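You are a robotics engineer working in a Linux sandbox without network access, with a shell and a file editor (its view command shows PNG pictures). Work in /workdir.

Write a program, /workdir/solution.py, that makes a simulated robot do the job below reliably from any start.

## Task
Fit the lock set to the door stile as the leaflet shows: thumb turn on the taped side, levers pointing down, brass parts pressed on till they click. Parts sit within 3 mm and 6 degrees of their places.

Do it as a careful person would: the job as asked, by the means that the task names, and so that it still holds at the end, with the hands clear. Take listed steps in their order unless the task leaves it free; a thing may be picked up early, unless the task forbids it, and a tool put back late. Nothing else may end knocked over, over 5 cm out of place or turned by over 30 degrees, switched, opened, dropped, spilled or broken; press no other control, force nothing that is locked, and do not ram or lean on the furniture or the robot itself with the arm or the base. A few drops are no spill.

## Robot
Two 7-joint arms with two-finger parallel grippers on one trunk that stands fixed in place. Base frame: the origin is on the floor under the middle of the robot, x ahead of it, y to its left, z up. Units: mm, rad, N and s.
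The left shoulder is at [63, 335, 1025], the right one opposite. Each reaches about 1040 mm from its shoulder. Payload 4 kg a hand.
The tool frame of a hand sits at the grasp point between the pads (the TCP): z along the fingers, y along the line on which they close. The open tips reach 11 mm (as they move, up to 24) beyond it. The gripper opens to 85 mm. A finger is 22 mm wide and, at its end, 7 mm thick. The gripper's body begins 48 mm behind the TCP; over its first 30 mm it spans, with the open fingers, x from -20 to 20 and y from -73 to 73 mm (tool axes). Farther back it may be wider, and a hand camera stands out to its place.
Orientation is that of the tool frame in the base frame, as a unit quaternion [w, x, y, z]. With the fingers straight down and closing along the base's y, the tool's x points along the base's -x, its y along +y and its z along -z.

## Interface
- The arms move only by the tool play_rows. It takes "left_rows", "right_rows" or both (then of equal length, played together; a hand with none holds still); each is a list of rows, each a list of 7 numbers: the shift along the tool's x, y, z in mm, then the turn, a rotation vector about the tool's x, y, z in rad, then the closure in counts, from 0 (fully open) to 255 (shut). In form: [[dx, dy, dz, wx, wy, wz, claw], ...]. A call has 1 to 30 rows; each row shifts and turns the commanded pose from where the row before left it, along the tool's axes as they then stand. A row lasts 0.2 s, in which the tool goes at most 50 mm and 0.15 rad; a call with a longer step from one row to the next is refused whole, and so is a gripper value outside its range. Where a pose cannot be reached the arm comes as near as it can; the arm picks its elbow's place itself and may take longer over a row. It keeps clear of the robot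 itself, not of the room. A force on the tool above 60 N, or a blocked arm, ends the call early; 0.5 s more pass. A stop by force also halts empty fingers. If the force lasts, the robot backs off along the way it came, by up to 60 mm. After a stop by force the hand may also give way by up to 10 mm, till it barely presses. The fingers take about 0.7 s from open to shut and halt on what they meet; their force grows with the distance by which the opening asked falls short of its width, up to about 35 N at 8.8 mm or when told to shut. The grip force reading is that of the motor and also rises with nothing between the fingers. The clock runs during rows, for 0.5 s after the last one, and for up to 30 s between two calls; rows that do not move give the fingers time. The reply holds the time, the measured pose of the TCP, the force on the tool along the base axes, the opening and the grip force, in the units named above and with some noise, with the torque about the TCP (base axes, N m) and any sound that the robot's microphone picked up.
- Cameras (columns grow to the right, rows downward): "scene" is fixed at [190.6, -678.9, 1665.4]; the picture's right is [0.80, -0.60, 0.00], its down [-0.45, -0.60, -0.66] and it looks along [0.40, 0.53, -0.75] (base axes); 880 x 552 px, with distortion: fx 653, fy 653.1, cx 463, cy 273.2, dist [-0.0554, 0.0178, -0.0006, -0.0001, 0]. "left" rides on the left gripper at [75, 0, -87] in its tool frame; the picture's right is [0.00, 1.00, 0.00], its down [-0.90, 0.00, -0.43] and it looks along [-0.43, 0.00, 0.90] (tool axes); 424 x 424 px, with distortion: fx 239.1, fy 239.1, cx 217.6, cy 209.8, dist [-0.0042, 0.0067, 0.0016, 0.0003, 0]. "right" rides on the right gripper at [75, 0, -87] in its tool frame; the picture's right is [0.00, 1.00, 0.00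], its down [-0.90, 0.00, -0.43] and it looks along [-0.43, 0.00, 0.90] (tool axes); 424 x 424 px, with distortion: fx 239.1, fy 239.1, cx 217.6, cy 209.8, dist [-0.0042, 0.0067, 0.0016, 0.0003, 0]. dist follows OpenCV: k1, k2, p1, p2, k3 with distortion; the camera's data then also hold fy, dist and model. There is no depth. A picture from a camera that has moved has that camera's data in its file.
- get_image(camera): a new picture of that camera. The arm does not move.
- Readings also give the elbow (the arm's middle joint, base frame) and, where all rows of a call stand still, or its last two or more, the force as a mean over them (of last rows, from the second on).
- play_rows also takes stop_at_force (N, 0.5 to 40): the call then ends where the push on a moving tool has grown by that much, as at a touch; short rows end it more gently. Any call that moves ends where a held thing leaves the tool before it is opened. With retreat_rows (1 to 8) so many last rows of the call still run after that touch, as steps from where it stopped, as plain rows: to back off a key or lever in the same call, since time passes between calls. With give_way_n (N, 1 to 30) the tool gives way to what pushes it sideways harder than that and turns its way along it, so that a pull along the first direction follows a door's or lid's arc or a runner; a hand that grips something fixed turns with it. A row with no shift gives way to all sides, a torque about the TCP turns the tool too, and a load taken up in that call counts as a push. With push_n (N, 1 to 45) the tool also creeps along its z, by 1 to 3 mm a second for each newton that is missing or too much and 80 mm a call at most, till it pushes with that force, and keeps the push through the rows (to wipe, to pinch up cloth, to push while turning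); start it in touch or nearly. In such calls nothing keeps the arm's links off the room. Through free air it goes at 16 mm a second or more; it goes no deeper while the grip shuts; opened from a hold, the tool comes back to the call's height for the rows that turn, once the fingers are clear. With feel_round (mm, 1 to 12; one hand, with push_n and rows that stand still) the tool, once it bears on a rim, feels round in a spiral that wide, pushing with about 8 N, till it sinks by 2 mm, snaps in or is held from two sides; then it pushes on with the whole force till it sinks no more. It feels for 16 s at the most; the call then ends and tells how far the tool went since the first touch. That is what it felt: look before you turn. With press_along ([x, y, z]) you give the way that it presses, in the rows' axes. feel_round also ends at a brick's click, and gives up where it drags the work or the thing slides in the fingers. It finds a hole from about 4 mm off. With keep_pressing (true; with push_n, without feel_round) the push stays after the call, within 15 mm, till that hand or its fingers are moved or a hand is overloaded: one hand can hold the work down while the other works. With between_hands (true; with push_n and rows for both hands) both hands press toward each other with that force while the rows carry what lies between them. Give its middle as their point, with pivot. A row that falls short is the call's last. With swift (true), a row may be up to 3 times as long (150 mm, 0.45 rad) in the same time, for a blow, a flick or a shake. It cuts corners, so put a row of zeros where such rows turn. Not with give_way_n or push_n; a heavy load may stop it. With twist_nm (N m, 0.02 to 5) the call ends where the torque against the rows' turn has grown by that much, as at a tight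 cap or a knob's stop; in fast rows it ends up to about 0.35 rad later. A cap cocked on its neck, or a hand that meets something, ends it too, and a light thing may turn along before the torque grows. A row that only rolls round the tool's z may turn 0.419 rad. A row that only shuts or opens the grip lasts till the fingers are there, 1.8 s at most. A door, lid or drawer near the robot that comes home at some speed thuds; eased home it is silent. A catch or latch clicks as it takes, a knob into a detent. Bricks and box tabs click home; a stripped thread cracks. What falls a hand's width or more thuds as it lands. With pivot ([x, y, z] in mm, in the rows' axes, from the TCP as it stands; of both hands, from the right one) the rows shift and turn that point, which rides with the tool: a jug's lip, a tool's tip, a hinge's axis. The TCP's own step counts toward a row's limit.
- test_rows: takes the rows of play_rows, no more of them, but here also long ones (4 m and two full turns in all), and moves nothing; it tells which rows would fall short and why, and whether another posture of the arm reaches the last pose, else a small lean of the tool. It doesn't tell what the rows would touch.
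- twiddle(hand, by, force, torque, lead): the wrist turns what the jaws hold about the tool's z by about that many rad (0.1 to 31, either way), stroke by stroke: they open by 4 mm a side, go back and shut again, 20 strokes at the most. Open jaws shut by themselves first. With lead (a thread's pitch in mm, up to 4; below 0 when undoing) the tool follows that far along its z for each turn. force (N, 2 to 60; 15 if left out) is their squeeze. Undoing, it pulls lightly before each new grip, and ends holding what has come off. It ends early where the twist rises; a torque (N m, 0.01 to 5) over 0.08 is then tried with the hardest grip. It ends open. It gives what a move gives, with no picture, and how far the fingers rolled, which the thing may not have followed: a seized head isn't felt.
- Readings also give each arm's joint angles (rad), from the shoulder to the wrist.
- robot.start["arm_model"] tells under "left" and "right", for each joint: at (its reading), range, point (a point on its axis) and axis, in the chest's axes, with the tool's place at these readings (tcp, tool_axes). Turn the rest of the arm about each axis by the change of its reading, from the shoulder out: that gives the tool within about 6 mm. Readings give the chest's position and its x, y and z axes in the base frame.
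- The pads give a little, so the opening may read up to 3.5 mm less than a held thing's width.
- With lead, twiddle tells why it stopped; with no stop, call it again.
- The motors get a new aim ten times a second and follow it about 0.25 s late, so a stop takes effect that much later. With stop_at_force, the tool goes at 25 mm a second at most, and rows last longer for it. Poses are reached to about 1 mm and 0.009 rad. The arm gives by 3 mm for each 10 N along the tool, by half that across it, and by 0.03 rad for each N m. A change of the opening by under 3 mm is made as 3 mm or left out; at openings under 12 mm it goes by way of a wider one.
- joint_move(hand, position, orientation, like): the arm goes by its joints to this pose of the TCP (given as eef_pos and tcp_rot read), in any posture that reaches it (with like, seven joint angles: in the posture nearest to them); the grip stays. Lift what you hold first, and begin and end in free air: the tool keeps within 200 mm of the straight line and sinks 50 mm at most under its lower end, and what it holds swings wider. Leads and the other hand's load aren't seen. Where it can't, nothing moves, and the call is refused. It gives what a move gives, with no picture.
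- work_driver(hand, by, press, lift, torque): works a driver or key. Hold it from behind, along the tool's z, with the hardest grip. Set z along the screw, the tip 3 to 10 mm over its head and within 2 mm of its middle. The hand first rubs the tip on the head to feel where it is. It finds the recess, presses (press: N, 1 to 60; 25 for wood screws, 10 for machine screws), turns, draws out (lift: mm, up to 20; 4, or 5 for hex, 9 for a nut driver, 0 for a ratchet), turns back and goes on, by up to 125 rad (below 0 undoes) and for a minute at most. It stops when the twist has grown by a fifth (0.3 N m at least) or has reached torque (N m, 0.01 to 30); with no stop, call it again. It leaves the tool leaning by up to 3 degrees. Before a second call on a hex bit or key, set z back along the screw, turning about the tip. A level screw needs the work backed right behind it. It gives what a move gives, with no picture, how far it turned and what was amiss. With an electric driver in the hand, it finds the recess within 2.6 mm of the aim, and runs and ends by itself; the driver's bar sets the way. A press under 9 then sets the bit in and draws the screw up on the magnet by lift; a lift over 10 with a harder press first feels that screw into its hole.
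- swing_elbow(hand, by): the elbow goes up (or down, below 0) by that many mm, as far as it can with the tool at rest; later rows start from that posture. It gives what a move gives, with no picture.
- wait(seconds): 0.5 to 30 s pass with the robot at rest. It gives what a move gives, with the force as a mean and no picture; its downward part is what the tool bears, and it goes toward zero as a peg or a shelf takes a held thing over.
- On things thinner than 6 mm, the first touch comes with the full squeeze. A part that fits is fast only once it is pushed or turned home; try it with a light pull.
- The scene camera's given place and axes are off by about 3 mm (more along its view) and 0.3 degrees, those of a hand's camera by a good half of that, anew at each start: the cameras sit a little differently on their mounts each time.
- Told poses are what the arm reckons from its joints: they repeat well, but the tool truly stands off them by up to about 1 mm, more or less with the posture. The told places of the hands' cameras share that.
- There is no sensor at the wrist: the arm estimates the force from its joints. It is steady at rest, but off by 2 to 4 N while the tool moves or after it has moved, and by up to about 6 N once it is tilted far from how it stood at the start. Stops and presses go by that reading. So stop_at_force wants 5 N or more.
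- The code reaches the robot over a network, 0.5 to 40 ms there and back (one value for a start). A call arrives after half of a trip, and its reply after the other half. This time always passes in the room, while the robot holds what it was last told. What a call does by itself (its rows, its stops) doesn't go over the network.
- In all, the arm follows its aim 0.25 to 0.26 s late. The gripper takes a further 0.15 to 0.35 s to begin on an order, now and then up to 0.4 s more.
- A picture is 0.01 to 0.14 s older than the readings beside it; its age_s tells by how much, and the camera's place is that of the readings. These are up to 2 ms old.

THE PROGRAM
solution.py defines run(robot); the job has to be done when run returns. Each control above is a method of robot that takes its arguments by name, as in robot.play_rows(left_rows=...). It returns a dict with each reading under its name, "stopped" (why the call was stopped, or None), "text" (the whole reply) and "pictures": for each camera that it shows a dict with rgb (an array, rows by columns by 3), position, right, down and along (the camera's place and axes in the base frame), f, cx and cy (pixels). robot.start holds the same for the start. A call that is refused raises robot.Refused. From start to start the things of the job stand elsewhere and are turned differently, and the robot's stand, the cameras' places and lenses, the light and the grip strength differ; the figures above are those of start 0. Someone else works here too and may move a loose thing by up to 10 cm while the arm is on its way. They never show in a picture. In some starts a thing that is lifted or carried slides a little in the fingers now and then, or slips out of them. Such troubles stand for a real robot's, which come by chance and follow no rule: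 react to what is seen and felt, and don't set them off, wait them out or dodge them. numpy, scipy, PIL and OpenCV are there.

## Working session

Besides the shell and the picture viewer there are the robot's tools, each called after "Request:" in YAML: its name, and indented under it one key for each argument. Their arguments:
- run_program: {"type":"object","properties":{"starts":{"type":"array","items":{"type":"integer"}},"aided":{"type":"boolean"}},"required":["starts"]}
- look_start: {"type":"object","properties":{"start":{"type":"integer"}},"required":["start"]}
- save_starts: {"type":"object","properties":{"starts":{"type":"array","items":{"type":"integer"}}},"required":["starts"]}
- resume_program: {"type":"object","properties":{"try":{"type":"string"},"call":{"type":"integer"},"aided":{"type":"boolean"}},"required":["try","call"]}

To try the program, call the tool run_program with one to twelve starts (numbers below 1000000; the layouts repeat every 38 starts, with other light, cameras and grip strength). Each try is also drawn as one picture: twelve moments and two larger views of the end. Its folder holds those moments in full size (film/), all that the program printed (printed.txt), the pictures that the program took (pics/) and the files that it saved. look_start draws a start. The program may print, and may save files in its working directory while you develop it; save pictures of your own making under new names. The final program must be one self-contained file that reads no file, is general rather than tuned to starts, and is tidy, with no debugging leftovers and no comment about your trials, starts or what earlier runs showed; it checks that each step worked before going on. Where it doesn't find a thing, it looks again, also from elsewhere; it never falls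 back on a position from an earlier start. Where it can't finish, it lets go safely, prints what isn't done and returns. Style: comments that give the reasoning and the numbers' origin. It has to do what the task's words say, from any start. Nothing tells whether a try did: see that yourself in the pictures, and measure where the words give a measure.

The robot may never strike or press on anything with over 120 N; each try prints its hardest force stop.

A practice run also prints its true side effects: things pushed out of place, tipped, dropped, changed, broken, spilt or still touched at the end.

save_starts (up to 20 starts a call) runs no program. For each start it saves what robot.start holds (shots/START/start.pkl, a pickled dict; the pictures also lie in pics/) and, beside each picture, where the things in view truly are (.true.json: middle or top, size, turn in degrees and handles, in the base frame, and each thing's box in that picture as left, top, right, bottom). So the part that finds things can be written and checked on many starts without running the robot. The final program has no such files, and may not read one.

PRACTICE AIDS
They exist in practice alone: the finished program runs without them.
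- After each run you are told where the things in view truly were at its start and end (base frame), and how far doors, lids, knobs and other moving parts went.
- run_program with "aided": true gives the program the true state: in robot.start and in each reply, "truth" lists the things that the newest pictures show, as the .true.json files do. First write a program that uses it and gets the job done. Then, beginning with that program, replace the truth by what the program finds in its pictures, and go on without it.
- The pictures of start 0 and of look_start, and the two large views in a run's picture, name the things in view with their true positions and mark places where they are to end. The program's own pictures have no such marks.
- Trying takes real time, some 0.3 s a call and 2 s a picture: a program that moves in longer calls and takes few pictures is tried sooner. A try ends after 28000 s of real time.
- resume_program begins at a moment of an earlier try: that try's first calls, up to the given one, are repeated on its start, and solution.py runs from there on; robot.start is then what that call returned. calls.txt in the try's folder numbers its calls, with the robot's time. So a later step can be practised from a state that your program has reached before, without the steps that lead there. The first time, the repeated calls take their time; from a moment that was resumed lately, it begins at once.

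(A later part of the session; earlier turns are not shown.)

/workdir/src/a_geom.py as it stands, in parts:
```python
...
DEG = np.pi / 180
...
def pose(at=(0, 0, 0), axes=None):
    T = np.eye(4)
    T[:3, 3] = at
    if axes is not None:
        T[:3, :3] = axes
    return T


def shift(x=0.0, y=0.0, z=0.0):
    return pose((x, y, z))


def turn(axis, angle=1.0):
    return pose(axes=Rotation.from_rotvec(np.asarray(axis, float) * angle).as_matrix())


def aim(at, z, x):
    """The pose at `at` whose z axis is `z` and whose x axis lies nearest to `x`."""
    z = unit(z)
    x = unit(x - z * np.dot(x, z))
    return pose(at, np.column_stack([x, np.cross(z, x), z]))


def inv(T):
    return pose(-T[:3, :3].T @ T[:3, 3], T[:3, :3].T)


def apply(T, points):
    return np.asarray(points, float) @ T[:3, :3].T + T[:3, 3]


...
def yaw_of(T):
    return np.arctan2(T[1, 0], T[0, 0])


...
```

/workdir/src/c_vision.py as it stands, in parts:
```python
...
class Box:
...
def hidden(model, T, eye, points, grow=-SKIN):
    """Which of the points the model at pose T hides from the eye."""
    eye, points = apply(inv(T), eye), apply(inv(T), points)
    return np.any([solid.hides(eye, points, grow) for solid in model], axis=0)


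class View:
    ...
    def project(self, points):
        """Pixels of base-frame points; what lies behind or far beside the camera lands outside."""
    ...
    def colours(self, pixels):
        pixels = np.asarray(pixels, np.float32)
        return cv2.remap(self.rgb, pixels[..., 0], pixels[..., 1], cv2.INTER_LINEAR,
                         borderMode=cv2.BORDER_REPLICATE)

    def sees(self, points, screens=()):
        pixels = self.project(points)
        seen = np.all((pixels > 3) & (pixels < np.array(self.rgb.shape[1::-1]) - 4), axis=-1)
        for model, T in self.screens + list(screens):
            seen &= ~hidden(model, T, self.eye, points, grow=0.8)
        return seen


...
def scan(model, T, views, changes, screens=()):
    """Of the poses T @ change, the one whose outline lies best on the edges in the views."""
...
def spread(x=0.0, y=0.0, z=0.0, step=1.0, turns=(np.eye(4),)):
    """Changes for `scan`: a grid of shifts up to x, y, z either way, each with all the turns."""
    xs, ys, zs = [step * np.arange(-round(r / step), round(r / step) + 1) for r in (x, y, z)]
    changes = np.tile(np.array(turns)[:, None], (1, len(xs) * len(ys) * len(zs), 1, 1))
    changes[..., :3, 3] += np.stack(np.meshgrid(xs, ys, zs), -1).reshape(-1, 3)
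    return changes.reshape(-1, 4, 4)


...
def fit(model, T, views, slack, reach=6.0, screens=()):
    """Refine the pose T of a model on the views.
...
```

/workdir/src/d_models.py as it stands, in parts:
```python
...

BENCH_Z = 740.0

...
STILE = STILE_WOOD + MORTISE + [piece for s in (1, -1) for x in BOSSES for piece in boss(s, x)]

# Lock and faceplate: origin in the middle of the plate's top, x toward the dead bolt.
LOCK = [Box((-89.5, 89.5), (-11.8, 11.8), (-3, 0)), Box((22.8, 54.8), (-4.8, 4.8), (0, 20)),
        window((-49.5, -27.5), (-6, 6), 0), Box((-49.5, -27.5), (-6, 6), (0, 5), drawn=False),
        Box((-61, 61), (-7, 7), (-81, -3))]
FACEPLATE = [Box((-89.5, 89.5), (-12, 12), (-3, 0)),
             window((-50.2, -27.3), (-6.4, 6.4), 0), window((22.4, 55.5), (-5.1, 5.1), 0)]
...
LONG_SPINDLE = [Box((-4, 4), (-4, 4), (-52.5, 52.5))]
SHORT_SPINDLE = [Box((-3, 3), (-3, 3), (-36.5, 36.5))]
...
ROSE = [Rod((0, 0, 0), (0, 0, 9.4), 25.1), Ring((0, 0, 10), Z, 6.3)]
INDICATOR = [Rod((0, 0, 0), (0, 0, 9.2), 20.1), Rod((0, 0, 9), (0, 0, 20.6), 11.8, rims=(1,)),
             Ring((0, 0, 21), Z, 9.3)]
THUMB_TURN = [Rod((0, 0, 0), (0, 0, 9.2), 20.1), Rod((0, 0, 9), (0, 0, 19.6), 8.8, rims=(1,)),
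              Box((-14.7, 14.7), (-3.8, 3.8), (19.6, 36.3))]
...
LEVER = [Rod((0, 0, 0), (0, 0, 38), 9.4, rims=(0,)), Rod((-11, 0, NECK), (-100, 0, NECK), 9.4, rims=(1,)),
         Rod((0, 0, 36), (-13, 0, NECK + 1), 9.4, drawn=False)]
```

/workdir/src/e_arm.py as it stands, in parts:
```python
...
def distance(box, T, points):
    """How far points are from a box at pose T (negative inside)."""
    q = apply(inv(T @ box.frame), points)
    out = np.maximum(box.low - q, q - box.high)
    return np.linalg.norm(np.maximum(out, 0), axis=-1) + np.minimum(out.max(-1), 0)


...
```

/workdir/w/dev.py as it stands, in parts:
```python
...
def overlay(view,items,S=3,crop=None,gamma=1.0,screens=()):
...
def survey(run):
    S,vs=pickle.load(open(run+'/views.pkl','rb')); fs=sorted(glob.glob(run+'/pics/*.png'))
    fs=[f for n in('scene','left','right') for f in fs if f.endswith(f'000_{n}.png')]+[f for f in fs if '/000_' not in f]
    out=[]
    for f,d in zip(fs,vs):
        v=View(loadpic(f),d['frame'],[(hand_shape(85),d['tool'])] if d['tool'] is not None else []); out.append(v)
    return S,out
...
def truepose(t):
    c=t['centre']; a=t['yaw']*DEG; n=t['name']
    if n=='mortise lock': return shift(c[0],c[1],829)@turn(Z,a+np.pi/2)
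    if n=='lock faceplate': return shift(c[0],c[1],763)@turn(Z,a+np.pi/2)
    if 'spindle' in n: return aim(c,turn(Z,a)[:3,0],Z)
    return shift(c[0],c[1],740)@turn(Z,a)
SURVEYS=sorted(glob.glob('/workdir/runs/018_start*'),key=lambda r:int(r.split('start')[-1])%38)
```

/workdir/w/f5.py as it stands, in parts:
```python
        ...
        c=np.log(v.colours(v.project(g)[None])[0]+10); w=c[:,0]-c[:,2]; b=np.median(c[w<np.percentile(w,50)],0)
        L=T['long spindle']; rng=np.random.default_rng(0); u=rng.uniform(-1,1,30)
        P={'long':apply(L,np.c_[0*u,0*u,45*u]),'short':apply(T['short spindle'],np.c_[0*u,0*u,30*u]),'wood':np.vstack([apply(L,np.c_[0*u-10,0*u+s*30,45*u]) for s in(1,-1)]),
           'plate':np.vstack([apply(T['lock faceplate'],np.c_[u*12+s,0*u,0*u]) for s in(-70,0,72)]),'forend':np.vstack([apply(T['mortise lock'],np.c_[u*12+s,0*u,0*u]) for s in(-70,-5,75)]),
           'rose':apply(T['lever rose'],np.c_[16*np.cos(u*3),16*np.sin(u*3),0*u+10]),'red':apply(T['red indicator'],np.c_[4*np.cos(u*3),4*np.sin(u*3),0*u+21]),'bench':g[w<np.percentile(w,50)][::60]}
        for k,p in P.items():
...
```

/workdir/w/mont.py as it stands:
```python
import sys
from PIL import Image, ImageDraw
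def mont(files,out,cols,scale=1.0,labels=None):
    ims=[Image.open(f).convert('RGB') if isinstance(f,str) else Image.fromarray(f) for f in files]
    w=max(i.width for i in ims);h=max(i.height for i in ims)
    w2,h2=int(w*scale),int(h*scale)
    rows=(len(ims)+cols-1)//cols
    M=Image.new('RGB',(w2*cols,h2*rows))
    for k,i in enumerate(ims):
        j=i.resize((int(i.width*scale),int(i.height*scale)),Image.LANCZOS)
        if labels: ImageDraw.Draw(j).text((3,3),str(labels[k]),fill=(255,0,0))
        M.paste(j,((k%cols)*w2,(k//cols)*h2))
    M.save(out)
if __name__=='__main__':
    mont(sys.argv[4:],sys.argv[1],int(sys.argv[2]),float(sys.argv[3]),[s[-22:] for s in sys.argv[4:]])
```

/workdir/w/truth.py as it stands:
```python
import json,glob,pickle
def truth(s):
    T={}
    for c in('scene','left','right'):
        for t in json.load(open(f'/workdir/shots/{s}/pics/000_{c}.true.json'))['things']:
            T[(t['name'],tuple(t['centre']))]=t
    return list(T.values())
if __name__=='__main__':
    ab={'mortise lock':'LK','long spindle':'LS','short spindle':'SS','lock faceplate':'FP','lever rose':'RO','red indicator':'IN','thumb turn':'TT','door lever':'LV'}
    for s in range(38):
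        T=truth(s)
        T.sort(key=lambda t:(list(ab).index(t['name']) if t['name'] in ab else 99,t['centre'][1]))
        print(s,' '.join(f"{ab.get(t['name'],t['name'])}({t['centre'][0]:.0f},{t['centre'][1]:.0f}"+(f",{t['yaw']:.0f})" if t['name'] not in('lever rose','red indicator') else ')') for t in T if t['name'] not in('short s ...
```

View /workdir/w/m.png

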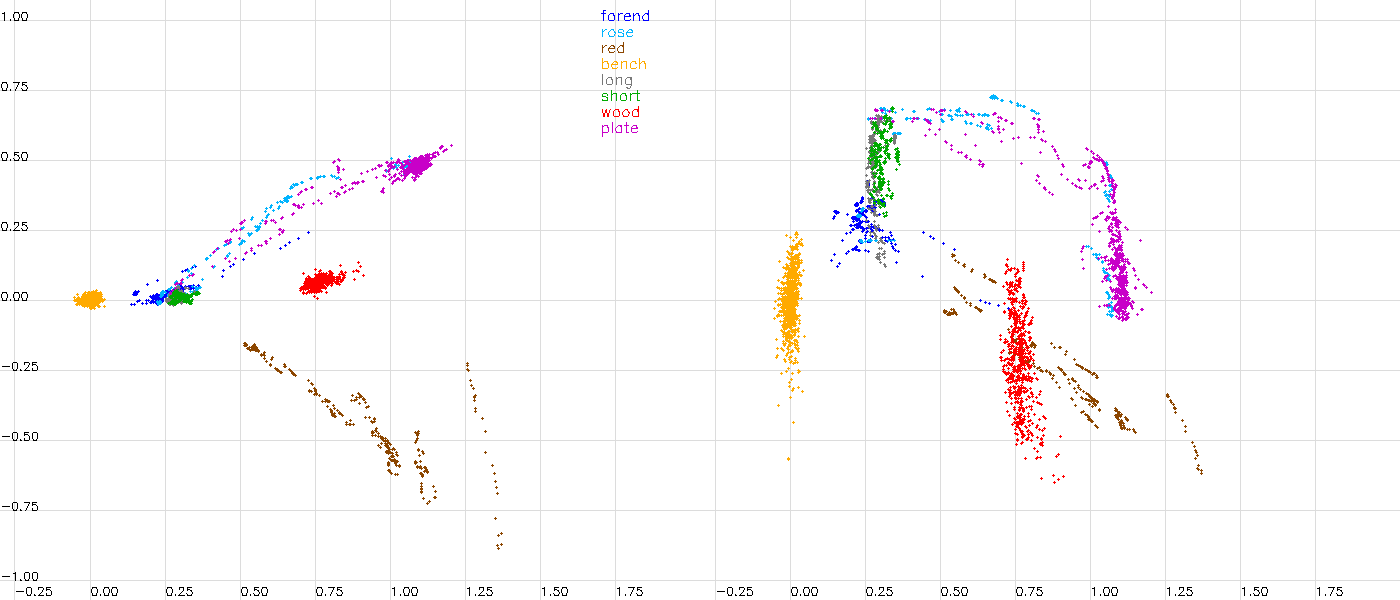

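```bash
cd /workdir
python3 - <<'EOF'
s=open('/workdir/src/d_models.py').read()
s=s.replace('''# Lock and faceplate:''','''BENCH = Box((-250, 450), (-675, 675), (-220, -180))
BRACKETS = [Box((x - 21, x + 21), ys, zs) for x in (-100, 100)
            for ys, zs in (((-47, 47), (-180, -175)), ((-25, 25), (-180, -143)))]

# The leaflet: origin under the middle of its lower edge, x toward its easel.
SHEET_FRAME = turn(Y, 32 * DEG)
LEAFLET = [Box((0, 2), (-212, 212), (0, 305), SHEET_FRAME), Box((0, 300), (-212, 212), (0, 2), drawn=False)]

# The rest for the faceplate and the spindles, and the lock's holder: origins on the bench.
REST = [Box((-85, 85), (-60, 60), (0, 8))] + [Box((-85, 85), (18 * s, 26 * s), (8, 20)) for s in (1, -1)]
HOLDER = [Box((-75, 75), (8 * s, 30 * s), (0, 40)) for s in (1, -1)]

# Lock and faceplate:''')
open('/workdir/src/d_models.py','w').write(s)
EOF
cat > src/f_find.py <<'EOF'
# ---------------------------------------------------------------------------
# Finding.  Colour tells roughly where a thing may lie, its edges tell exactly.
# ---------------------------------------------------------------------------

def ramp(values, low, high):
    """0 at `low`, 1 at `high`."""
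    return np.clip((values - low) / (high - low), 0, 1)


def level_grid(xs, ys, z):
    return np.stack([*np.meshgrid(xs, ys), np.full((len(ys), len(xs)), float(z))], -1)


def tints(rgb):
    """Warmth (red over blue) and yellowness (green over both); shade hardly changes them."""
    red, green, blue = np.moveaxis(np.log(rgb + 10), -1, 0)
    return np.stack([red - blue, 2 * green - red - blue], -1)


class Chart:
    """A view laid flat on the bench, with what its colours say.

    Against the blue bench, warmth and yellowness are 0.28 and 0 for steel and for glare, 0.76 and
    0.07 for wood, up to 1.1 and 0.5 for brass; red has a yellowness under -0.15.  The maps hold 1
    for yes, -1 for no and 0 where the bench isn't seen.
    """

    CELL = 2.0

    def __init__(self, view, stile, screens):
        self.view, self.screens = view, screens
        self.corner = stile[:2, 3] - (500, 800)
        points = level_grid(*[low + np.arange(0, size, self.CELL) for low, size in zip(self.corner, (1100, 1600))], BENCH_Z)
        self.seen = distance(BENCH, stile, points) < 1
        self.seen[self.seen] = view.sees(points[self.seen], screens)
        tint = tints(view.colours(view.project(points)))
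        if self.seen.any():
            shown = tint[self.seen]
            tint -= np.median(shown[shown[:, 0] <= np.percentile(shown[:, 0], 10) + 0.1], axis=0)
        warmth, yellow = tint[..., 0], tint[..., 1]
        thing = ramp(warmth, 0.08, 0.18)
        wood = ramp(warmth, 0.4, 0.55) * ramp(np.abs(yellow - 0.09 * warmth), 0.2, 0.1)
        shares = {"thing": thing, "metal": thing * (1 - wood), "red": ramp(yellow, -0.05, -0.15)}
        self.maps = {name: ((2 * share - 1) * self.seen).astype(np.float32) for name, share in shares.items()}

    def read(self, name, points):
        eye = self.view.eye
        stretch = (eye[2] - BENCH_Z) / np.maximum(eye[2] - points[..., 2:], 1)
        cells = np.rint((eye[:2] + (points[..., :2] - eye[:2]) * stretch - self.corner) / self.CELL).astype(int)
        rows, columns = self.seen.shape
        return self.maps[name][np.clip(cells[..., 1], 0, rows - 1), np.clip(cells[..., 0], 0, columns - 1)]


class Lie:
    """One way for a model to lie: its pose over the bench's origin, and probes in and round it.

    Its outline from above repeats `repeats` times in a turn (0: it is round); `twins` are the
    turns among which its edges then decide.
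    """

    def __init__(self, model, T, repeats=1, twins=(0,), colour="metal"):
        self.model, self.T, self.twins, self.colour = model, shift(z=BENCH_Z) @ T, twins, colour
        corners = apply(self.T, np.vstack([edge[0] for solid in model for edge in solid.edges(1e3 * Z, 4.0)]))
        low, high = corners.min(0) - 12, corners.max(0) + 12
        cell = 1.0 if (high - low).max() < 150 else 2.0
        points = level_grid(np.arange(low[0], high[0], cell), np.arange(low[1], high[1], cell), BENCH_Z)
        covered = hidden(model, self.T, 1e6 * Z, points - Z)
        for z in np.arange(max(low[2], BENCH_Z), high[2], 3.0):
            points[covered & hidden(model, self.T, 1e6 * Z, points * (1, 1, 0) + z * Z), 2] = z
        inward = cell * ndimage.distance_transform_edt(covered)
        outward, nearest = ndimage.distance_transform_edt(~covered, return_indices=True)
        points[..., 2] = points[..., 2][tuple(nearest)]
        self.inner = spaced(points[(inward >= 3) & (inward <= 5)], 40)
        self.outer = spaced(points[np.abs(cell * outward - 7) <= 1], 40)
        radius = np.linalg.norm(self.inner[:, :2], axis=1).max()
        # Neighbouring turns differ by 5 mm at the far end.
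        self.yaws = np.arange(0, 2 * np.pi / repeats, 5 / radius) if repeats else [0.0]

    def likeness(self, chart, places, yaw):
        """-1 to 1 for each place (x, y, 0): the colour is found within the outline and not round it."""
        inner, outer = (chart.read(self.colour, places[:, None] + apply(turn(Z, yaw), probes)).mean(1)
                        for probes in (self.inner, self.outer))
        return (inner - outer) / 2

    def guesses(self, chart, places, count):
        """The likeliest places and turns."""
        scores, yaws = np.zeros(len(places)), np.zeros(len(places))
        for yaw in self.yaws:
            keep = np.arange(len(places))
            for probe in apply(turn(Z, yaw), self.inner[:3]):
                keep = keep[chart.read(self.colour, places[keep] + probe) > -0.5]
            score = self.likeness(chart, places[keep], yaw)
            better = score > scores[keep]
            scores[keep[better]], yaws[keep[better]] = score[better], yaw
        for _ in range(count):
            best = scores.argmax()
            if scores[best] < 0.35:
                return
            yield places[best], yaws[best]
            scores[np.linalg.norm(places - places[best], axis=1) < 25] = 0

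    def measure(self, chart, place, yaw):
        """Refine a guess on the edges: the pose, the share of its outline on edges, and its likeness."""
        views, found = [chart.view], []
        tilted = 0.1 if np.abs(self.T[2, :3]).max() > 0.999 else 3.0
        upright = [Box((0, 0), (0, 0), (0, 0))]
        for twin in self.twins:
            frame = pose(place + self.T[2, 3] * Z) @ turn(Z, yaw + twin * DEG)
            model = [Placed(solid, shift(z=-self.T[2, 3]) @ self.T) for solid in self.model]
            step = 10 if len(self.yaws) == 1 else 2
            frame = scan(model, frame, views, spread(3, 3, 0, 1.5, [turn(Z, a * step * DEG) for a in (0, -1, 1)]), chart.screens)
            found.append(fit(model, frame, views, (3, 3, 0.7, tilted, tilted, 5), 2.5, chart.screens))
        frame, share = max(found, key=lambda item: item[1])
        likeness = self.likeness(chart, frame[None, :3, 3] * (1, 1, 0), yaw_of(frame))[0]
        return frame @ shift(z=-self.T[2, 3]) @ self.T, share, likeness


class Placed:
    """A solid at a pose within a model."""

    def __init__(self, solid, T):
        self.solid, self.T, self.drawn = solid, T, solid.drawn

    def edges(self, eye, step):
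        for points, tangents in self.solid.edges(apply(inv(self.T), eye), step):
            yield apply(self.T, points), tangents @ self.T[:3, :3].T

    def hides(self, eye, points, grow):
        return self.solid.hides(apply(inv(self.T), eye), apply(inv(self.T), points), grow)


def spaced(points, count):
    """Some of the points, each as far as can be from those before it."""
    chosen, far = [], -np.linalg.norm(points - points.mean(0), axis=1)
    for _ in range(count):
        chosen.append(points[far.argmax()])
        away = np.linalg.norm(points - chosen[-1], axis=1)
        far = away if len(chosen) == 1 else np.minimum(far, away)
    return np.array(chosen)


def stile_guesses(view):
    """Places where the level of the stile's top shows a dark slot between two light wooden rims."""
    xs, ys = np.arange(200, 1100, 2.0), np.arange(-600, 600, 2.0)
    points = level_grid(xs, ys, STILE_TOP)
    rgb = view.colours(view.project(points))
    light = np.log(rgb[..., 0] + 20)
    rim = cv2.blur(light, (100, 3))
    merit = np.minimum(np.roll(rim, 8, 0), np.roll(rim, -8, 0)) - cv2.blur(light, (50, 4))
    merit *= cv2.blur(view.sees(points).astype(np.float32), (100, 20)) > 0.5
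    merit *= cv2.blur(tints(rgb)[..., 0], (100, 20)) > 0.03
    for _ in range(2):
        i, j = np.unravel_index(merit.argmax(), merit.shape)
        merit[max(i - 15, 0):i + 15, max(j - 40, 0):j + 40] = 0
        yield pose(points[i, j])


def find_stile(views):
    """The stile's pose and the share of its outline that lies on edges."""
    changes = spread(24, 6, 0, 2, [turn(Z, a * DEG) for a in (0, -2, 2, -4, 4)])
    return max((fit(STILE, scan(STILE, T, [view], changes), views, (3, 3, 0.5, 0.1, 0.1, 3), reach=4)
                for view in views for T in stile_guesses(view)), key=lambda found: found[1])


def find_leaflet(charts, stile):
    """The leaflet's pose and how well it fits: paper within its lower and side edges, bench outside."""
    along, up = np.linspace(-200, 200, 17), np.linspace(20, 200, 6)
    inner = [(0, y, 12) for y in along] + [(0, s * 200, z) for s in (1, -1) for z in up]
    outer = [(0, y, -12) for y in along] + [(0, s * 226, z) for s in (1, -1) for z in up]
    inner, outer = apply(SHEET_FRAME, inner), apply(SHEET_FRAME, outer)
    places = apply(stile, level_grid(np.arange(40, 400, 8), np.arange(-520, 520, 8), -180).reshape(-1, 3))
    best = -1, None
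    for yaw in np.arange(-30, 31, 3) * DEG:
        score = 0
        for chart in charts:
            paper, bench = (chart.read("thing", places[:, None] + apply(turn(Z, yaw), probes)) for probes in (inner, outer))
            score += ((paper > 0.5) & (bench < -0.5)).mean(1) - 0.5 * (paper < -0.5).mean(1)
        best = max(best, (score.max(), pose(places[score.argmax()]) @ turn(Z, yaw)), key=lambda item: item[0])
    return best[1], best[0]
EOF
sed -i 's/^BENCH_Z = 740.0/BENCH_Z, STILE_TOP = 740.0, 920.0/' src/d_models.py
cat > w/f6.py <<'EOF'
from dev import *
import time
t=time.time()
flat=lambda s:shift(z=9.4)@aim((0,0,0),s*Y,X)@shift(45,0,-29)
LIES={'mortise lock':[Lie(LOCK,shift(z=89),2,(0,180))],'lock faceplate':[Lie(FACEPLATE,shift(z=23),2,(0,180))],
 'door lever':[Lie(LEVER,flat(1)),Lie(LEVER,flat(-1))],'long spindle':[Lie(LONG_SPINDLE,aim((0,0,24),X,Z),2)],'short spindle':[Lie(SHORT_SPINDLE,aim((0,0,23),X,Z),2)],
 'red indicator':[Lie(INDICATOR,shift(),0)],'lever rose':[Lie(ROSE,shift(),0)],'thumb turn':[Lie(THUMB_TURN,shift(),0,range(0,180,30))],'rest':[Lie(REST,shift(),2,colour='thing')]}
print('lies',time.time()-t); ims=[]
for r in SURVEYS[int(sys.argv[1]):int(sys.argv[2])]:
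    t=time.time(); S,vs=survey(r); tr=truth(int(r.split('start')[-1])%38)
    scr=[(STILE+BRACKETS,S)]
    ch=[Chart(v,S,scr) for v in vs[3:6]]; LF,sc=find_leaflet(ch,S); print(r[-10:],'leaflet',(inv(S)@LF)[:2,3],round(yaw_of(LF)/DEG),round(sc,2),round(time.time()-t,1))
    ims.append(overlay(vs[4],[(LEAFLET,LF)],S=1))
    ch=[Chart(v,S,scr+[(LEAFLET,LF)]) for v in vs[3:5]]
    places=apply(S,level_grid(np.arange(-250,450,3),np.arange(-675,675,3),0).reshape(-1,3))*(1,1,0)
    for name,lies in LIES.items():
        out=[]
        for c in ch:
            pl=places[c.read('thing',places+BENCH_Z*Z)!=0]
            for lie in lies:
                for p,y in lie.guesses(c,pl,3):
                    T,sh,lk=lie.measure(c,p,y); mid=(T@inv(lie.T))[:2,3]
                    d=min([np.linalg.norm(mid-q['centre'][:2]) for q in tr if q['name']==name.replace('rest','long spindle')])
                    out.append((sh*lk,sh,lk,d))
        out.sort(reverse=True); print('  %-14s'%name,' '.join('%s%.2f*%.2f(%.0f)'%('+' if d<8 else '',sh,lk,d) for _,sh,lk,d in out[:4]))
    print(round(time.time()-t,1))
mont(ims,'/workdir/w/m.png',4)
EOF
cd w; python3 f6.py 0 4
```

```text
lies 0.2642490863800049
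18_start39 leaflet [ 208. -304.] 0 1.52 3.1
  mortise lock   0.21*0.36(542)
  lock faceplate +0.87*1.00(3) 0.23*0.38(282)
  door lever     +0.50*0.37(3) 0.35*0.52(294) 0.33*0.38(260) 0.30*0.29(275)
  long spindle   +0.94*0.97(3) 0.39*0.14(85) 0.35*0.09(89)
  short spindle  +0.95*1.00(3) 0.75*0.93(60) 0.38*0.28(28)
  red indicator  0.63*0.73(609) 0.25*0.48(789) 0.29*0.33(541) 0.27*0.35(661)
  lever rose     +0.87*0.42(3) 0.35*0.57(175) 0.31*0.39(242)
  thumb turn     +0.68*0.74(3) 0.28*0.45(240) 0.32*0.34(217) 0.41*0.22(78)
  rest           +0.55*0.83(4)
9.2
18_start78 leaflet [ 208. -232.] 9 0.62 1.9Traceback (most recent call last):
  File "/workdir/w/f6.py", line 21, in <module>
    for p,y in lie.guesses(c,pl,3):
               ~~~~~~~~~~~^^^^^^^^
  File "/workdir/src/f_find.py", line 96, in guesses
    best = scores.argmax()
ValueError: attempt to get argmax of an empty sequence
```

```bash
cd /workdir/w && cat > f7.py <<'EOF'
from dev import *
ims=[]
for r in SURVEYS[:2]:
    S,vs=survey(r); print([os.path.basename(f) for f in sorted(glob.glob(r+'/pics/*.png'))],[v.eye for v in vs])
    for v in vs[3:5]:
        c=Chart(v,S,[(STILE+BRACKETS,S)]); ims.append((np.dstack([c.maps[k] for k in('red','metal','thing')])*127+128).astype(np.uint8)[50:-50,100:-50])
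mont(ims,'/workdir/w/m.png',4,0.8)
EOF
python3 f7.py
```

```text
['000_left.png', '000_right.png', '000_scene.png', '004_left.png', '008_right.png', '009_scene.png'] [array([ 338.6,   26.5, 1961.1]), array([ 306.8 ,  259.57, 1223.15]), array([ 288.48,  -97.95, 1267.58]), array([ 560.08,  290.97, 1246.42]), array([ 667.51, -188.09, 1259.4 ]), array([ 338.6,   26.5, 1961.1])]
['000_left.png', '000_right.png', '000_scene.png', '004_left.png', '008_right.png', '009_scene.png'] [array([  20.6,   -4.8, 1501.6]), array([ 326.79,  227.09, 1227.14]), array([ 353.43, -168.  , 1181.1 ]), array([ 618.85,  191.48, 1258.7 ]), array([ 620.97, -289.12, 1259.03]), array([  20.6,   -4.8, 1501.6])]
```

View /workdir/w/m.png

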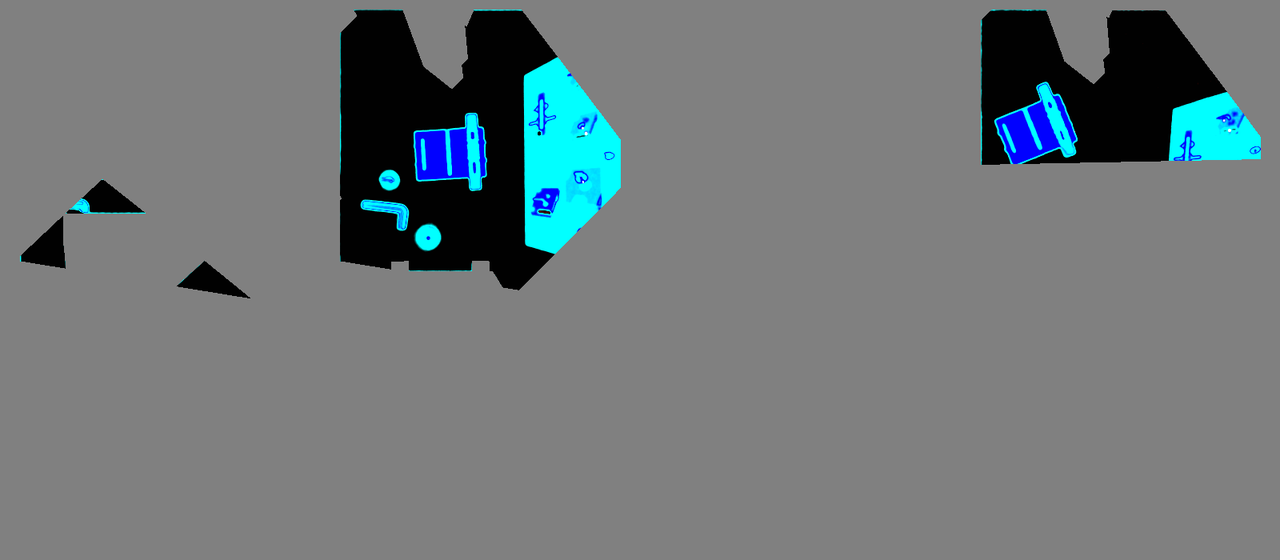

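```bash
cd /workdir && python3 - <<'EOF'
s=open('src/f_find.py').read()
s=s.replace('''        self.seen = distance(BENCH, stile, points) < 1
        self.seen[self.seen] = view.sees(points[self.seen], screens)
''','''        inside = (distance(BENCH, stile, points) < 1) & view.sees(points)
        self.seen = inside.copy()
        self.seen[inside] = view.sees(points[inside], screens)
''')
open('src/f_find.py','w').write(s)
EOF
cd w; python3 f6.py 0 12 2>&1 | cut -c1-110
```

```text
lies 0.21719765663146973
18_start39 leaflet [ 208. -304.] 0 1.52 3.3
  mortise lock   0.21*0.36(542)
  lock faceplate +0.87*1.00(3) 0.23*0.38(282)
  door lever     +0.50*0.37(3) 0.35*0.52(294) 0.33*0.38(260) 0.30*0.29(275)
  long spindle   +0.94*0.97(3) 0.39*0.14(85) 0.35*0.09(89)
  short spindle  +0.95*1.00(3) 0.75*0.93(60) 0.38*0.28(28)
  red indicator  0.63*0.73(609) 0.25*0.48(789) 0.29*0.33(541) 0.27*0.35(661)
  lever rose     +0.87*0.42(3) 0.35*0.57(175) 0.31*0.39(242)
  thumb turn     +0.68*0.74(3) 0.28*0.45(240) 0.32*0.34(217) 0.41*0.22(78)
  rest           +0.55*0.83(4)
9.8
18_start78 leaflet [ 208. -232.] 9 0.62 2.7
Traceback (most recent call last):
  File "/workdir/w/f6.py", line 21, in <module>
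    for p,y in lie.guesses(c,pl,3):
               ~~~~~~~~~~~^^^^^^^^
  File "/workdir/src/f_find.py", line 97, in guesses
    best = scores.argmax()
ValueError: attempt to get argmax of an empty sequence
```

View /workdir/w/m.png

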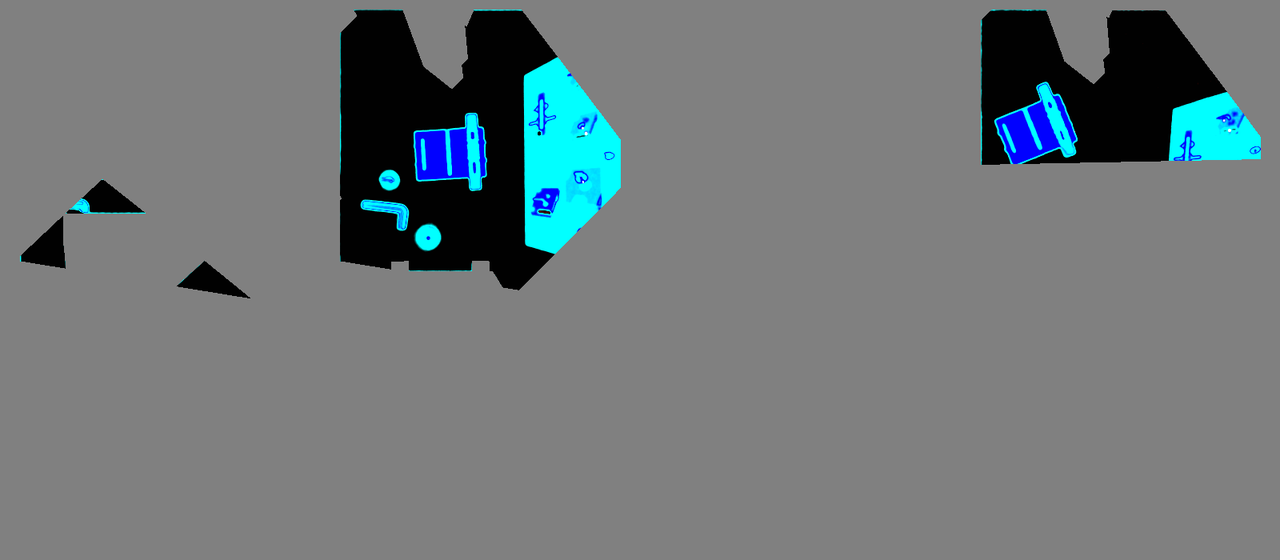

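```bash
cd /workdir && python3 - <<'EOF'
s=open('src/f_find.py').read()
s=s.replace('''        inside = (distance(BENCH, stile, points) < 1) & view.sees(points)
        self.seen = inside.copy()
        self.seen[inside] = view.sees(points[inside], screens)
''','''        self.seen = distance(BENCH, stile, points - 20 * Z) < -5
        self.seen[self.seen] = view.sees(points[self.seen], screens)
''')
open('src/f_find.py','w').write(s)
EOF
cd w; python3 f6.py 0 12 2>&1 | cut -c1-90
```

```text
lies 0.21070408821105957
18_start39 leaflet [ 208. -304.] 0 1.52 3.0
  mortise lock   +0.78*0.89(2) 0.35*-0.01(534)
  lock faceplate +0.87*1.00(3) 0.55*0.57(604) 0.49*0.61(615) 0.23*0.37(282)
  door lever     +0.57*0.80(1) +0.50*0.38(3) 0.35*0.52(294) 0.35*0.46(142)
  long spindle   +0.94*0.97(3) 0.47*0.26(634) 0.42*0.14(571) 0.41*0.12(557)
  short spindle  +0.95*1.00(3) 0.75*0.93(60) 0.44*0.63(629) 0.43*0.60(648)
  red indicator  +0.61*0.88(1) 0.63*0.74(609) 0.25*0.48(236) 0.25*0.48(789)
  lever rose     +0.74*0.98(2) +0.87*0.44(3) 0.35*0.57(175) 0.37*0.53(373)
  thumb turn     0.63*0.87(612) +0.68*0.75(3) 0.28*0.45(240) 0.32*0.34(217)
  rest           +0.55*0.83(4)
13.1
18_start78 leaflet [ 216. -224.] 3 1.41 3.0
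  mortise lock   +0.84*0.94(3) 0.26*0.48(510) 0.36*0.24(401) 0.22*0.33(72)
  lock faceplate +0.91*0.85(3) 0.61*0.70(693) 0.58*0.72(696) 0.29*0.35(223)
  door lever     +0.58*0.62(7) +0.60*0.37(5) 0.43*0.44(209) 0.51*0.36(241)
  long spindle   +0.92*0.97(2) 0.45*0.16(95) 0.41*0.02(716) 0.54*-0.01(660)
  short spindle  +0.88*1.00(2) 0.43*0.56(153) 0.41*0.53(155) 0.39*0.27(725)
  red indicator  +0.69*0.85(1) 0.60*0.83(653) 0.30*0.64(231) 0.38*0.42(759)
  lever rose     +0.86*0.85(2) +0.86*0.76(3) 0.37*0.64(197) 0.41*0.56(245)
  thumb turn     +0.75*0.71(1) 0.60*0.83(654) 0.31*0.59(586) 0.39*0.43(197)
  rest           +0.54*0.78(6)
13.2
8_start117 leaflet [ 168. -184.] -3 1.72 2.9
  mortise lock   +0.67*0.41(1) 0.53*0.33(17) 0.47*0.22(47) 0.24*0.23(675)
  lock faceplate +0.87*0.96(3) 0.60*0.23(803) 0.55*0.20(821) 0.35*0.02(317)
  door lever     +0.56*0.76(2) +0.50*0.72(6) +0.61*0.34(7) 0.44*0.40(267)
  long spindle   +0.91*0.95(3) 0.50*0.72(59) 0.39*0.29(830) 0.44*0.16(805)
  short spindle  +0.85*1.00(3) 0.73*0.91(62) 0.58*0.63(850) 0.64*0.44(825)
  red indicator  +0.63*0.97(3) 0.62*0.92(454) 0.35*0.60(387) 0.38*0.46(360)
  lever rose     +0.90*0.96(4) +0.82*0.59(4) 0.41*0.58(276) 0.35*0.53(212)
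  thumb turn     +0.67*0.92(3) 0.64*0.94(455) 0.45*0.55(810) 0.34*0.55(549)
  rest           +0.55*0.85(7)
13.6
8_start156 leaflet [ 144. -200.] -12 1.72 3.1
  mortise lock   +0.70*0.74(3) 0.50*0.57(33) 0.47*0.43(66) 0.32*0.01(427)
  lock faceplate +0.91*0.87(2) 0.57*0.53(682) 0.54*0.48(682) 0.47*0.43(683)
  door lever     +0.69*0.91(3) +0.56*0.53(2) +0.51*0.53(5) 0.36*0.40(317)
  long spindle   +0.85*0.98(2) 0.70*0.53(706) 0.68*0.51(701) 0.54*0.04(673)
  short spindle  +0.81*0.99(2) 0.71*0.55(699) 0.70*0.54(704) 0.41*0.64(64)
  red indicator  +0.65*0.96(2) 0.59*0.75(441) 0.30*0.65(243) 0.32*0.53(407)
  lever rose     +0.86*0.68(2) +0.78*0.64(2) 0.45*0.47(285) 0.37*0.50(190)
  thumb turn     0.61*0.93(444) +0.69*0.81(2) 0.33*0.62(635) 0.37*0.51(155)
  rest           +0.52*0.73(6)
13.3
8_start195 leaflet [ 168. -320.] 3 1.45 2.9
  mortise lock   +0.64*0.89(3) 0.36*0.80(786) 0.36*0.52(838) 0.33*0.57(814)
  lock faceplate +0.76*0.90(2) 0.55*0.62(35) 0.52*0.57(823) 0.59*0.49(64)
  door lever     +0.49*0.74(2) +0.28*0.49(3) 0.32*0.41(228) 0.29*0.43(235)
  long spindle   +0.88*0.95(2) 0.27*0.76(742) 0.35*0.56(768) 0.25*0.73(990)
  short spindle  +0.92*1.00(2) 0.71*0.94(60) 0.53*0.87(757) 0.54*0.81(771)
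  red indicator  0.53*0.95(411) +0.42*0.90(3) +0.68*0.53(2) 0.29*0.59(235)
  lever rose     +0.69*0.92(3) +0.66*0.95(2) +0.85*0.40(1) 0.31*0.64(256)
  thumb turn     +0.62*0.91(3) 0.63*0.63(413) 0.43*0.88(414) 0.30*0.59(452)
  rest           +0.55*0.75(2)
13.4
8_start234 leaflet [ 224. -256.] -9 1.62 3.0
  mortise lock   +0.81*0.82(1) 0.46*0.59(691) 0.43*0.47(718) 0.33*0.20(546)
  lock faceplate +0.87*0.84(1) 0.61*0.72(674) 0.61*0.69(677) 0.52*0.39(67)
  door lever     +0.69*0.85(1) +0.46*0.67(5) +0.57*0.49(7) 0.42*0.40(170)
  long spindle   +0.87*0.95(0) 0.70*0.54(699) 0.63*0.55(680) 0.34*0.36(94)
  short spindle  +0.80*0.99(1) 0.69*0.27(693) 0.70*0.25(672) 0.55*0.13(731)
  red indicator  +0.74*0.71(1) +0.64*0.65(3) 0.49*0.60(158) 0.28*0.55(429)
  lever rose     +0.82*1.00(0) +0.80*1.00(2) 0.29*0.86(314) 0.35*0.51(327)
  thumb turn     0.62*0.75(156) 0.53*0.74(154) +0.59*0.56(1) 0.28*0.59(439)
  rest           +0.47*0.70(5) 0.20*0.13(298)
13.5
8_start273 leaflet [ 176. -232.] -15 1.59 3.1
  mortise lock   +0.61*0.66(1) 0.45*0.81(783) 0.36*0.57(812) 0.36*0.49(842)
  lock faceplate +0.86*0.93(1) 0.61*0.66(34) 0.62*0.48(64) 0.55*0.32(808)
  door lever     +0.59*0.81(1) +0.49*0.71(4) +0.67*0.38(5) 0.39*0.43(271)
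  long spindle   +0.95*0.95(1) 0.36*0.58(793) 0.27*0.62(831) 0.40*0.09(82)
  short spindle  +0.96*1.00(1) 0.46*0.31(750) 0.41*0.22(726) 0.41*0.21(739)
  red indicator  0.61*0.84(515) +0.51*0.92(1) 0.27*0.46(230) 0.28*0.42(497)
  lever rose     +0.84*1.00(2) +0.79*1.00(1) 0.42*0.55(539) 0.32*0.51(153)
  thumb turn     +0.72*0.93(1) 0.49*0.90(516) 0.35*0.41(677) 0.30*0.45(197)
  rest           +0.60*0.82(6) 0.52*0.36(35)
12.8
8_start312 leaflet [ 192. -240.] -3 1.79 3.0
  mortise lock   +0.87*0.97(2) 0.29*0.54(724) 0.27*0.50(246) 0.26*0.44(755)
  lock faceplate +0.78*0.96(1) 0.55*0.66(700) 0.56*0.59(703) 0.44*0.56(54)
  door lever     0.68*0.51(10) +0.49*0.60(5) +0.50*0.48(6) 0.36*0.49(200)
  long spindle   +0.90*0.97(1) 0.35*0.67(803) 0.21*0.44(715) 0.40*0.13(65)
  short spindle  +0.93*1.00(1) 0.72*0.93(62) 0.43*0.43(630) 0.32*0.24(631)
  red indicator  +0.63*0.94(2) 0.62*0.81(539) 0.31*0.55(100) 0.27*0.51(430)
  lever rose     +0.81*0.89(2) +0.80*0.88(2) +0.82*0.53(2) 0.35*0.55(102)
  thumb turn     0.65*0.91(539) +0.66*0.81(1) 0.30*0.34(633) 0.33*0.30(148)
  rest           +0.54*0.78(6)
14.8
8_start351 leaflet [ 152. -232.] -9 1.55 3.0
  mortise lock   +0.69*0.64(2) 0.49*0.46(34) 0.39*0.49(755) 0.22*0.38(286)
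  lock faceplate +0.90*0.95(2) 0.64*0.27(729) 0.32*0.52(301) 0.59*0.27(733)
  door lever     +0.56*0.67(6) +0.48*0.67(3) 0.39*0.43(258) 0.45*0.36(246)
  long spindle   +0.93*0.94(1) 0.53*0.67(570) 0.41*0.21(60) 0.77*0.08(680)
  short spindle  +0.90*1.00(1) 0.55*0.02(704) 0.64*-0.05(696) 0.68*-0.05(690)
  red indicator  +0.66*0.87(3) 0.57*0.92(307) 0.22*0.70(192) 0.20*0.65(620)
  lever rose     +0.83*0.98(2) +0.78*1.00(2) 0.39*0.60(220) 0.35*0.61(143)
  thumb turn     +0.65*0.90(1) 0.66*0.89(308) 0.36*0.40(158) 0.28*0.43(493)
  rest           +0.50*0.76(6)
13.0
8_start390 leaflet [ 176. -312.] 15 1.59 3.1
  mortise lock   +0.75*0.95(1) 0.38*0.47(74) 0.26*0.33(559) 0.40*0.17(215)
  lock faceplate +0.90*0.99(2) 0.59*0.67(631) 0.58*0.64(636) 0.25*0.47(281)
  door lever     +0.73*0.88(2) +0.45*0.63(2) 0.36*0.56(284) 0.45*0.39(196)
  long spindle   +0.94*0.95(2) 0.72*0.55(616) 0.55*0.51(489) 0.46*0.10(60)
  short spindle  +0.93*1.00(2) 0.57*0.47(591) 0.36*0.20(657) 0.48*-0.11(74)
  red indicator  +0.66*0.91(2) 0.63*0.86(518) 0.54*0.60(10) 0.33*0.59(231)
  lever rose     +0.83*0.99(2) +0.82*0.94(2) 0.37*0.71(446) 0.40*0.47(184)
  thumb turn     +0.69*0.86(2) 0.62*0.87(520) 0.84*0.29(518) 0.36*0.61(664)
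  rest           +0.54*0.85(6)
13.3
8_start429 leaflet [ 136. -184.] 0 1.59 3.0
  mortise lock   +0.69*0.73(3) 0.36*0.53(772) 0.34*0.46(794) 0.33*0.45(326)
  lock faceplate +0.91*0.90(2) 0.61*0.60(777) 0.66*0.33(775) 0.35*0.45(679)
  door lever     +0.65*0.86(3) +0.64*0.77(3) 0.48*0.60(39) 0.40*0.43(255)
  long spindle   +0.93*0.95(2) 0.41*0.53(497) 0.67*0.09(716) 0.29*-0.01(60)
  short spindle  +0.91*1.00(2) 0.40*0.76(72) 0.37*0.35(89) 0.78*0.04(718)
  red indicator  +0.63*0.75(4) 0.61*0.77(436) 0.61*0.69(441) 0.27*0.75(271)
  lever rose     +0.78*1.00(3) +0.83*0.80(2) 0.39*0.66(172) 0.40*0.55(229)
  thumb turn     +0.74*0.77(2) +0.67*0.78(4) 0.55*0.78(443) 0.39*0.52(273)
  rest           +0.61*0.79(5) 0.31*0.24(725)
13.2
8_start468 leaflet [  96. -368.] 0 1.72 3.3
  mortise lock   +0.70*0.80(3) 0.53*0.79(779) 0.43*0.61(808) 0.41*0.43(836)
  lock faceplate +0.85*0.92(1) 0.63*0.45(809) 0.61*0.45(807) 0.52*0.50(42)
  door lever     +0.63*0.68(2) +0.53*0.66(4) 0.50*0.37(298) 0.41*0.44(312)
  long spindle   +0.92*0.97(1) 0.42*0.58(813) 0.36*0.10(82) 0.38*-0.00(67)
  short spindle  +0.92*1.00(0) 0.64*0.92(63) 0.48*0.59(810) 0.44*0.55(75)
  red indicator  +0.65*0.98(3) 0.56*0.81(378) 0.26*0.65(165) 0.24*0.56(161)
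  lever rose     +0.76*0.91(3) +0.79*0.76(1) 0.42*0.58(97) +0.83*0.28(2)
  thumb turn     0.67*0.98(376) +0.61*0.86(1) 0.36*0.67(271) 0.23*0.61(535)
  rest           +0.56*0.81(5)
14.2
```

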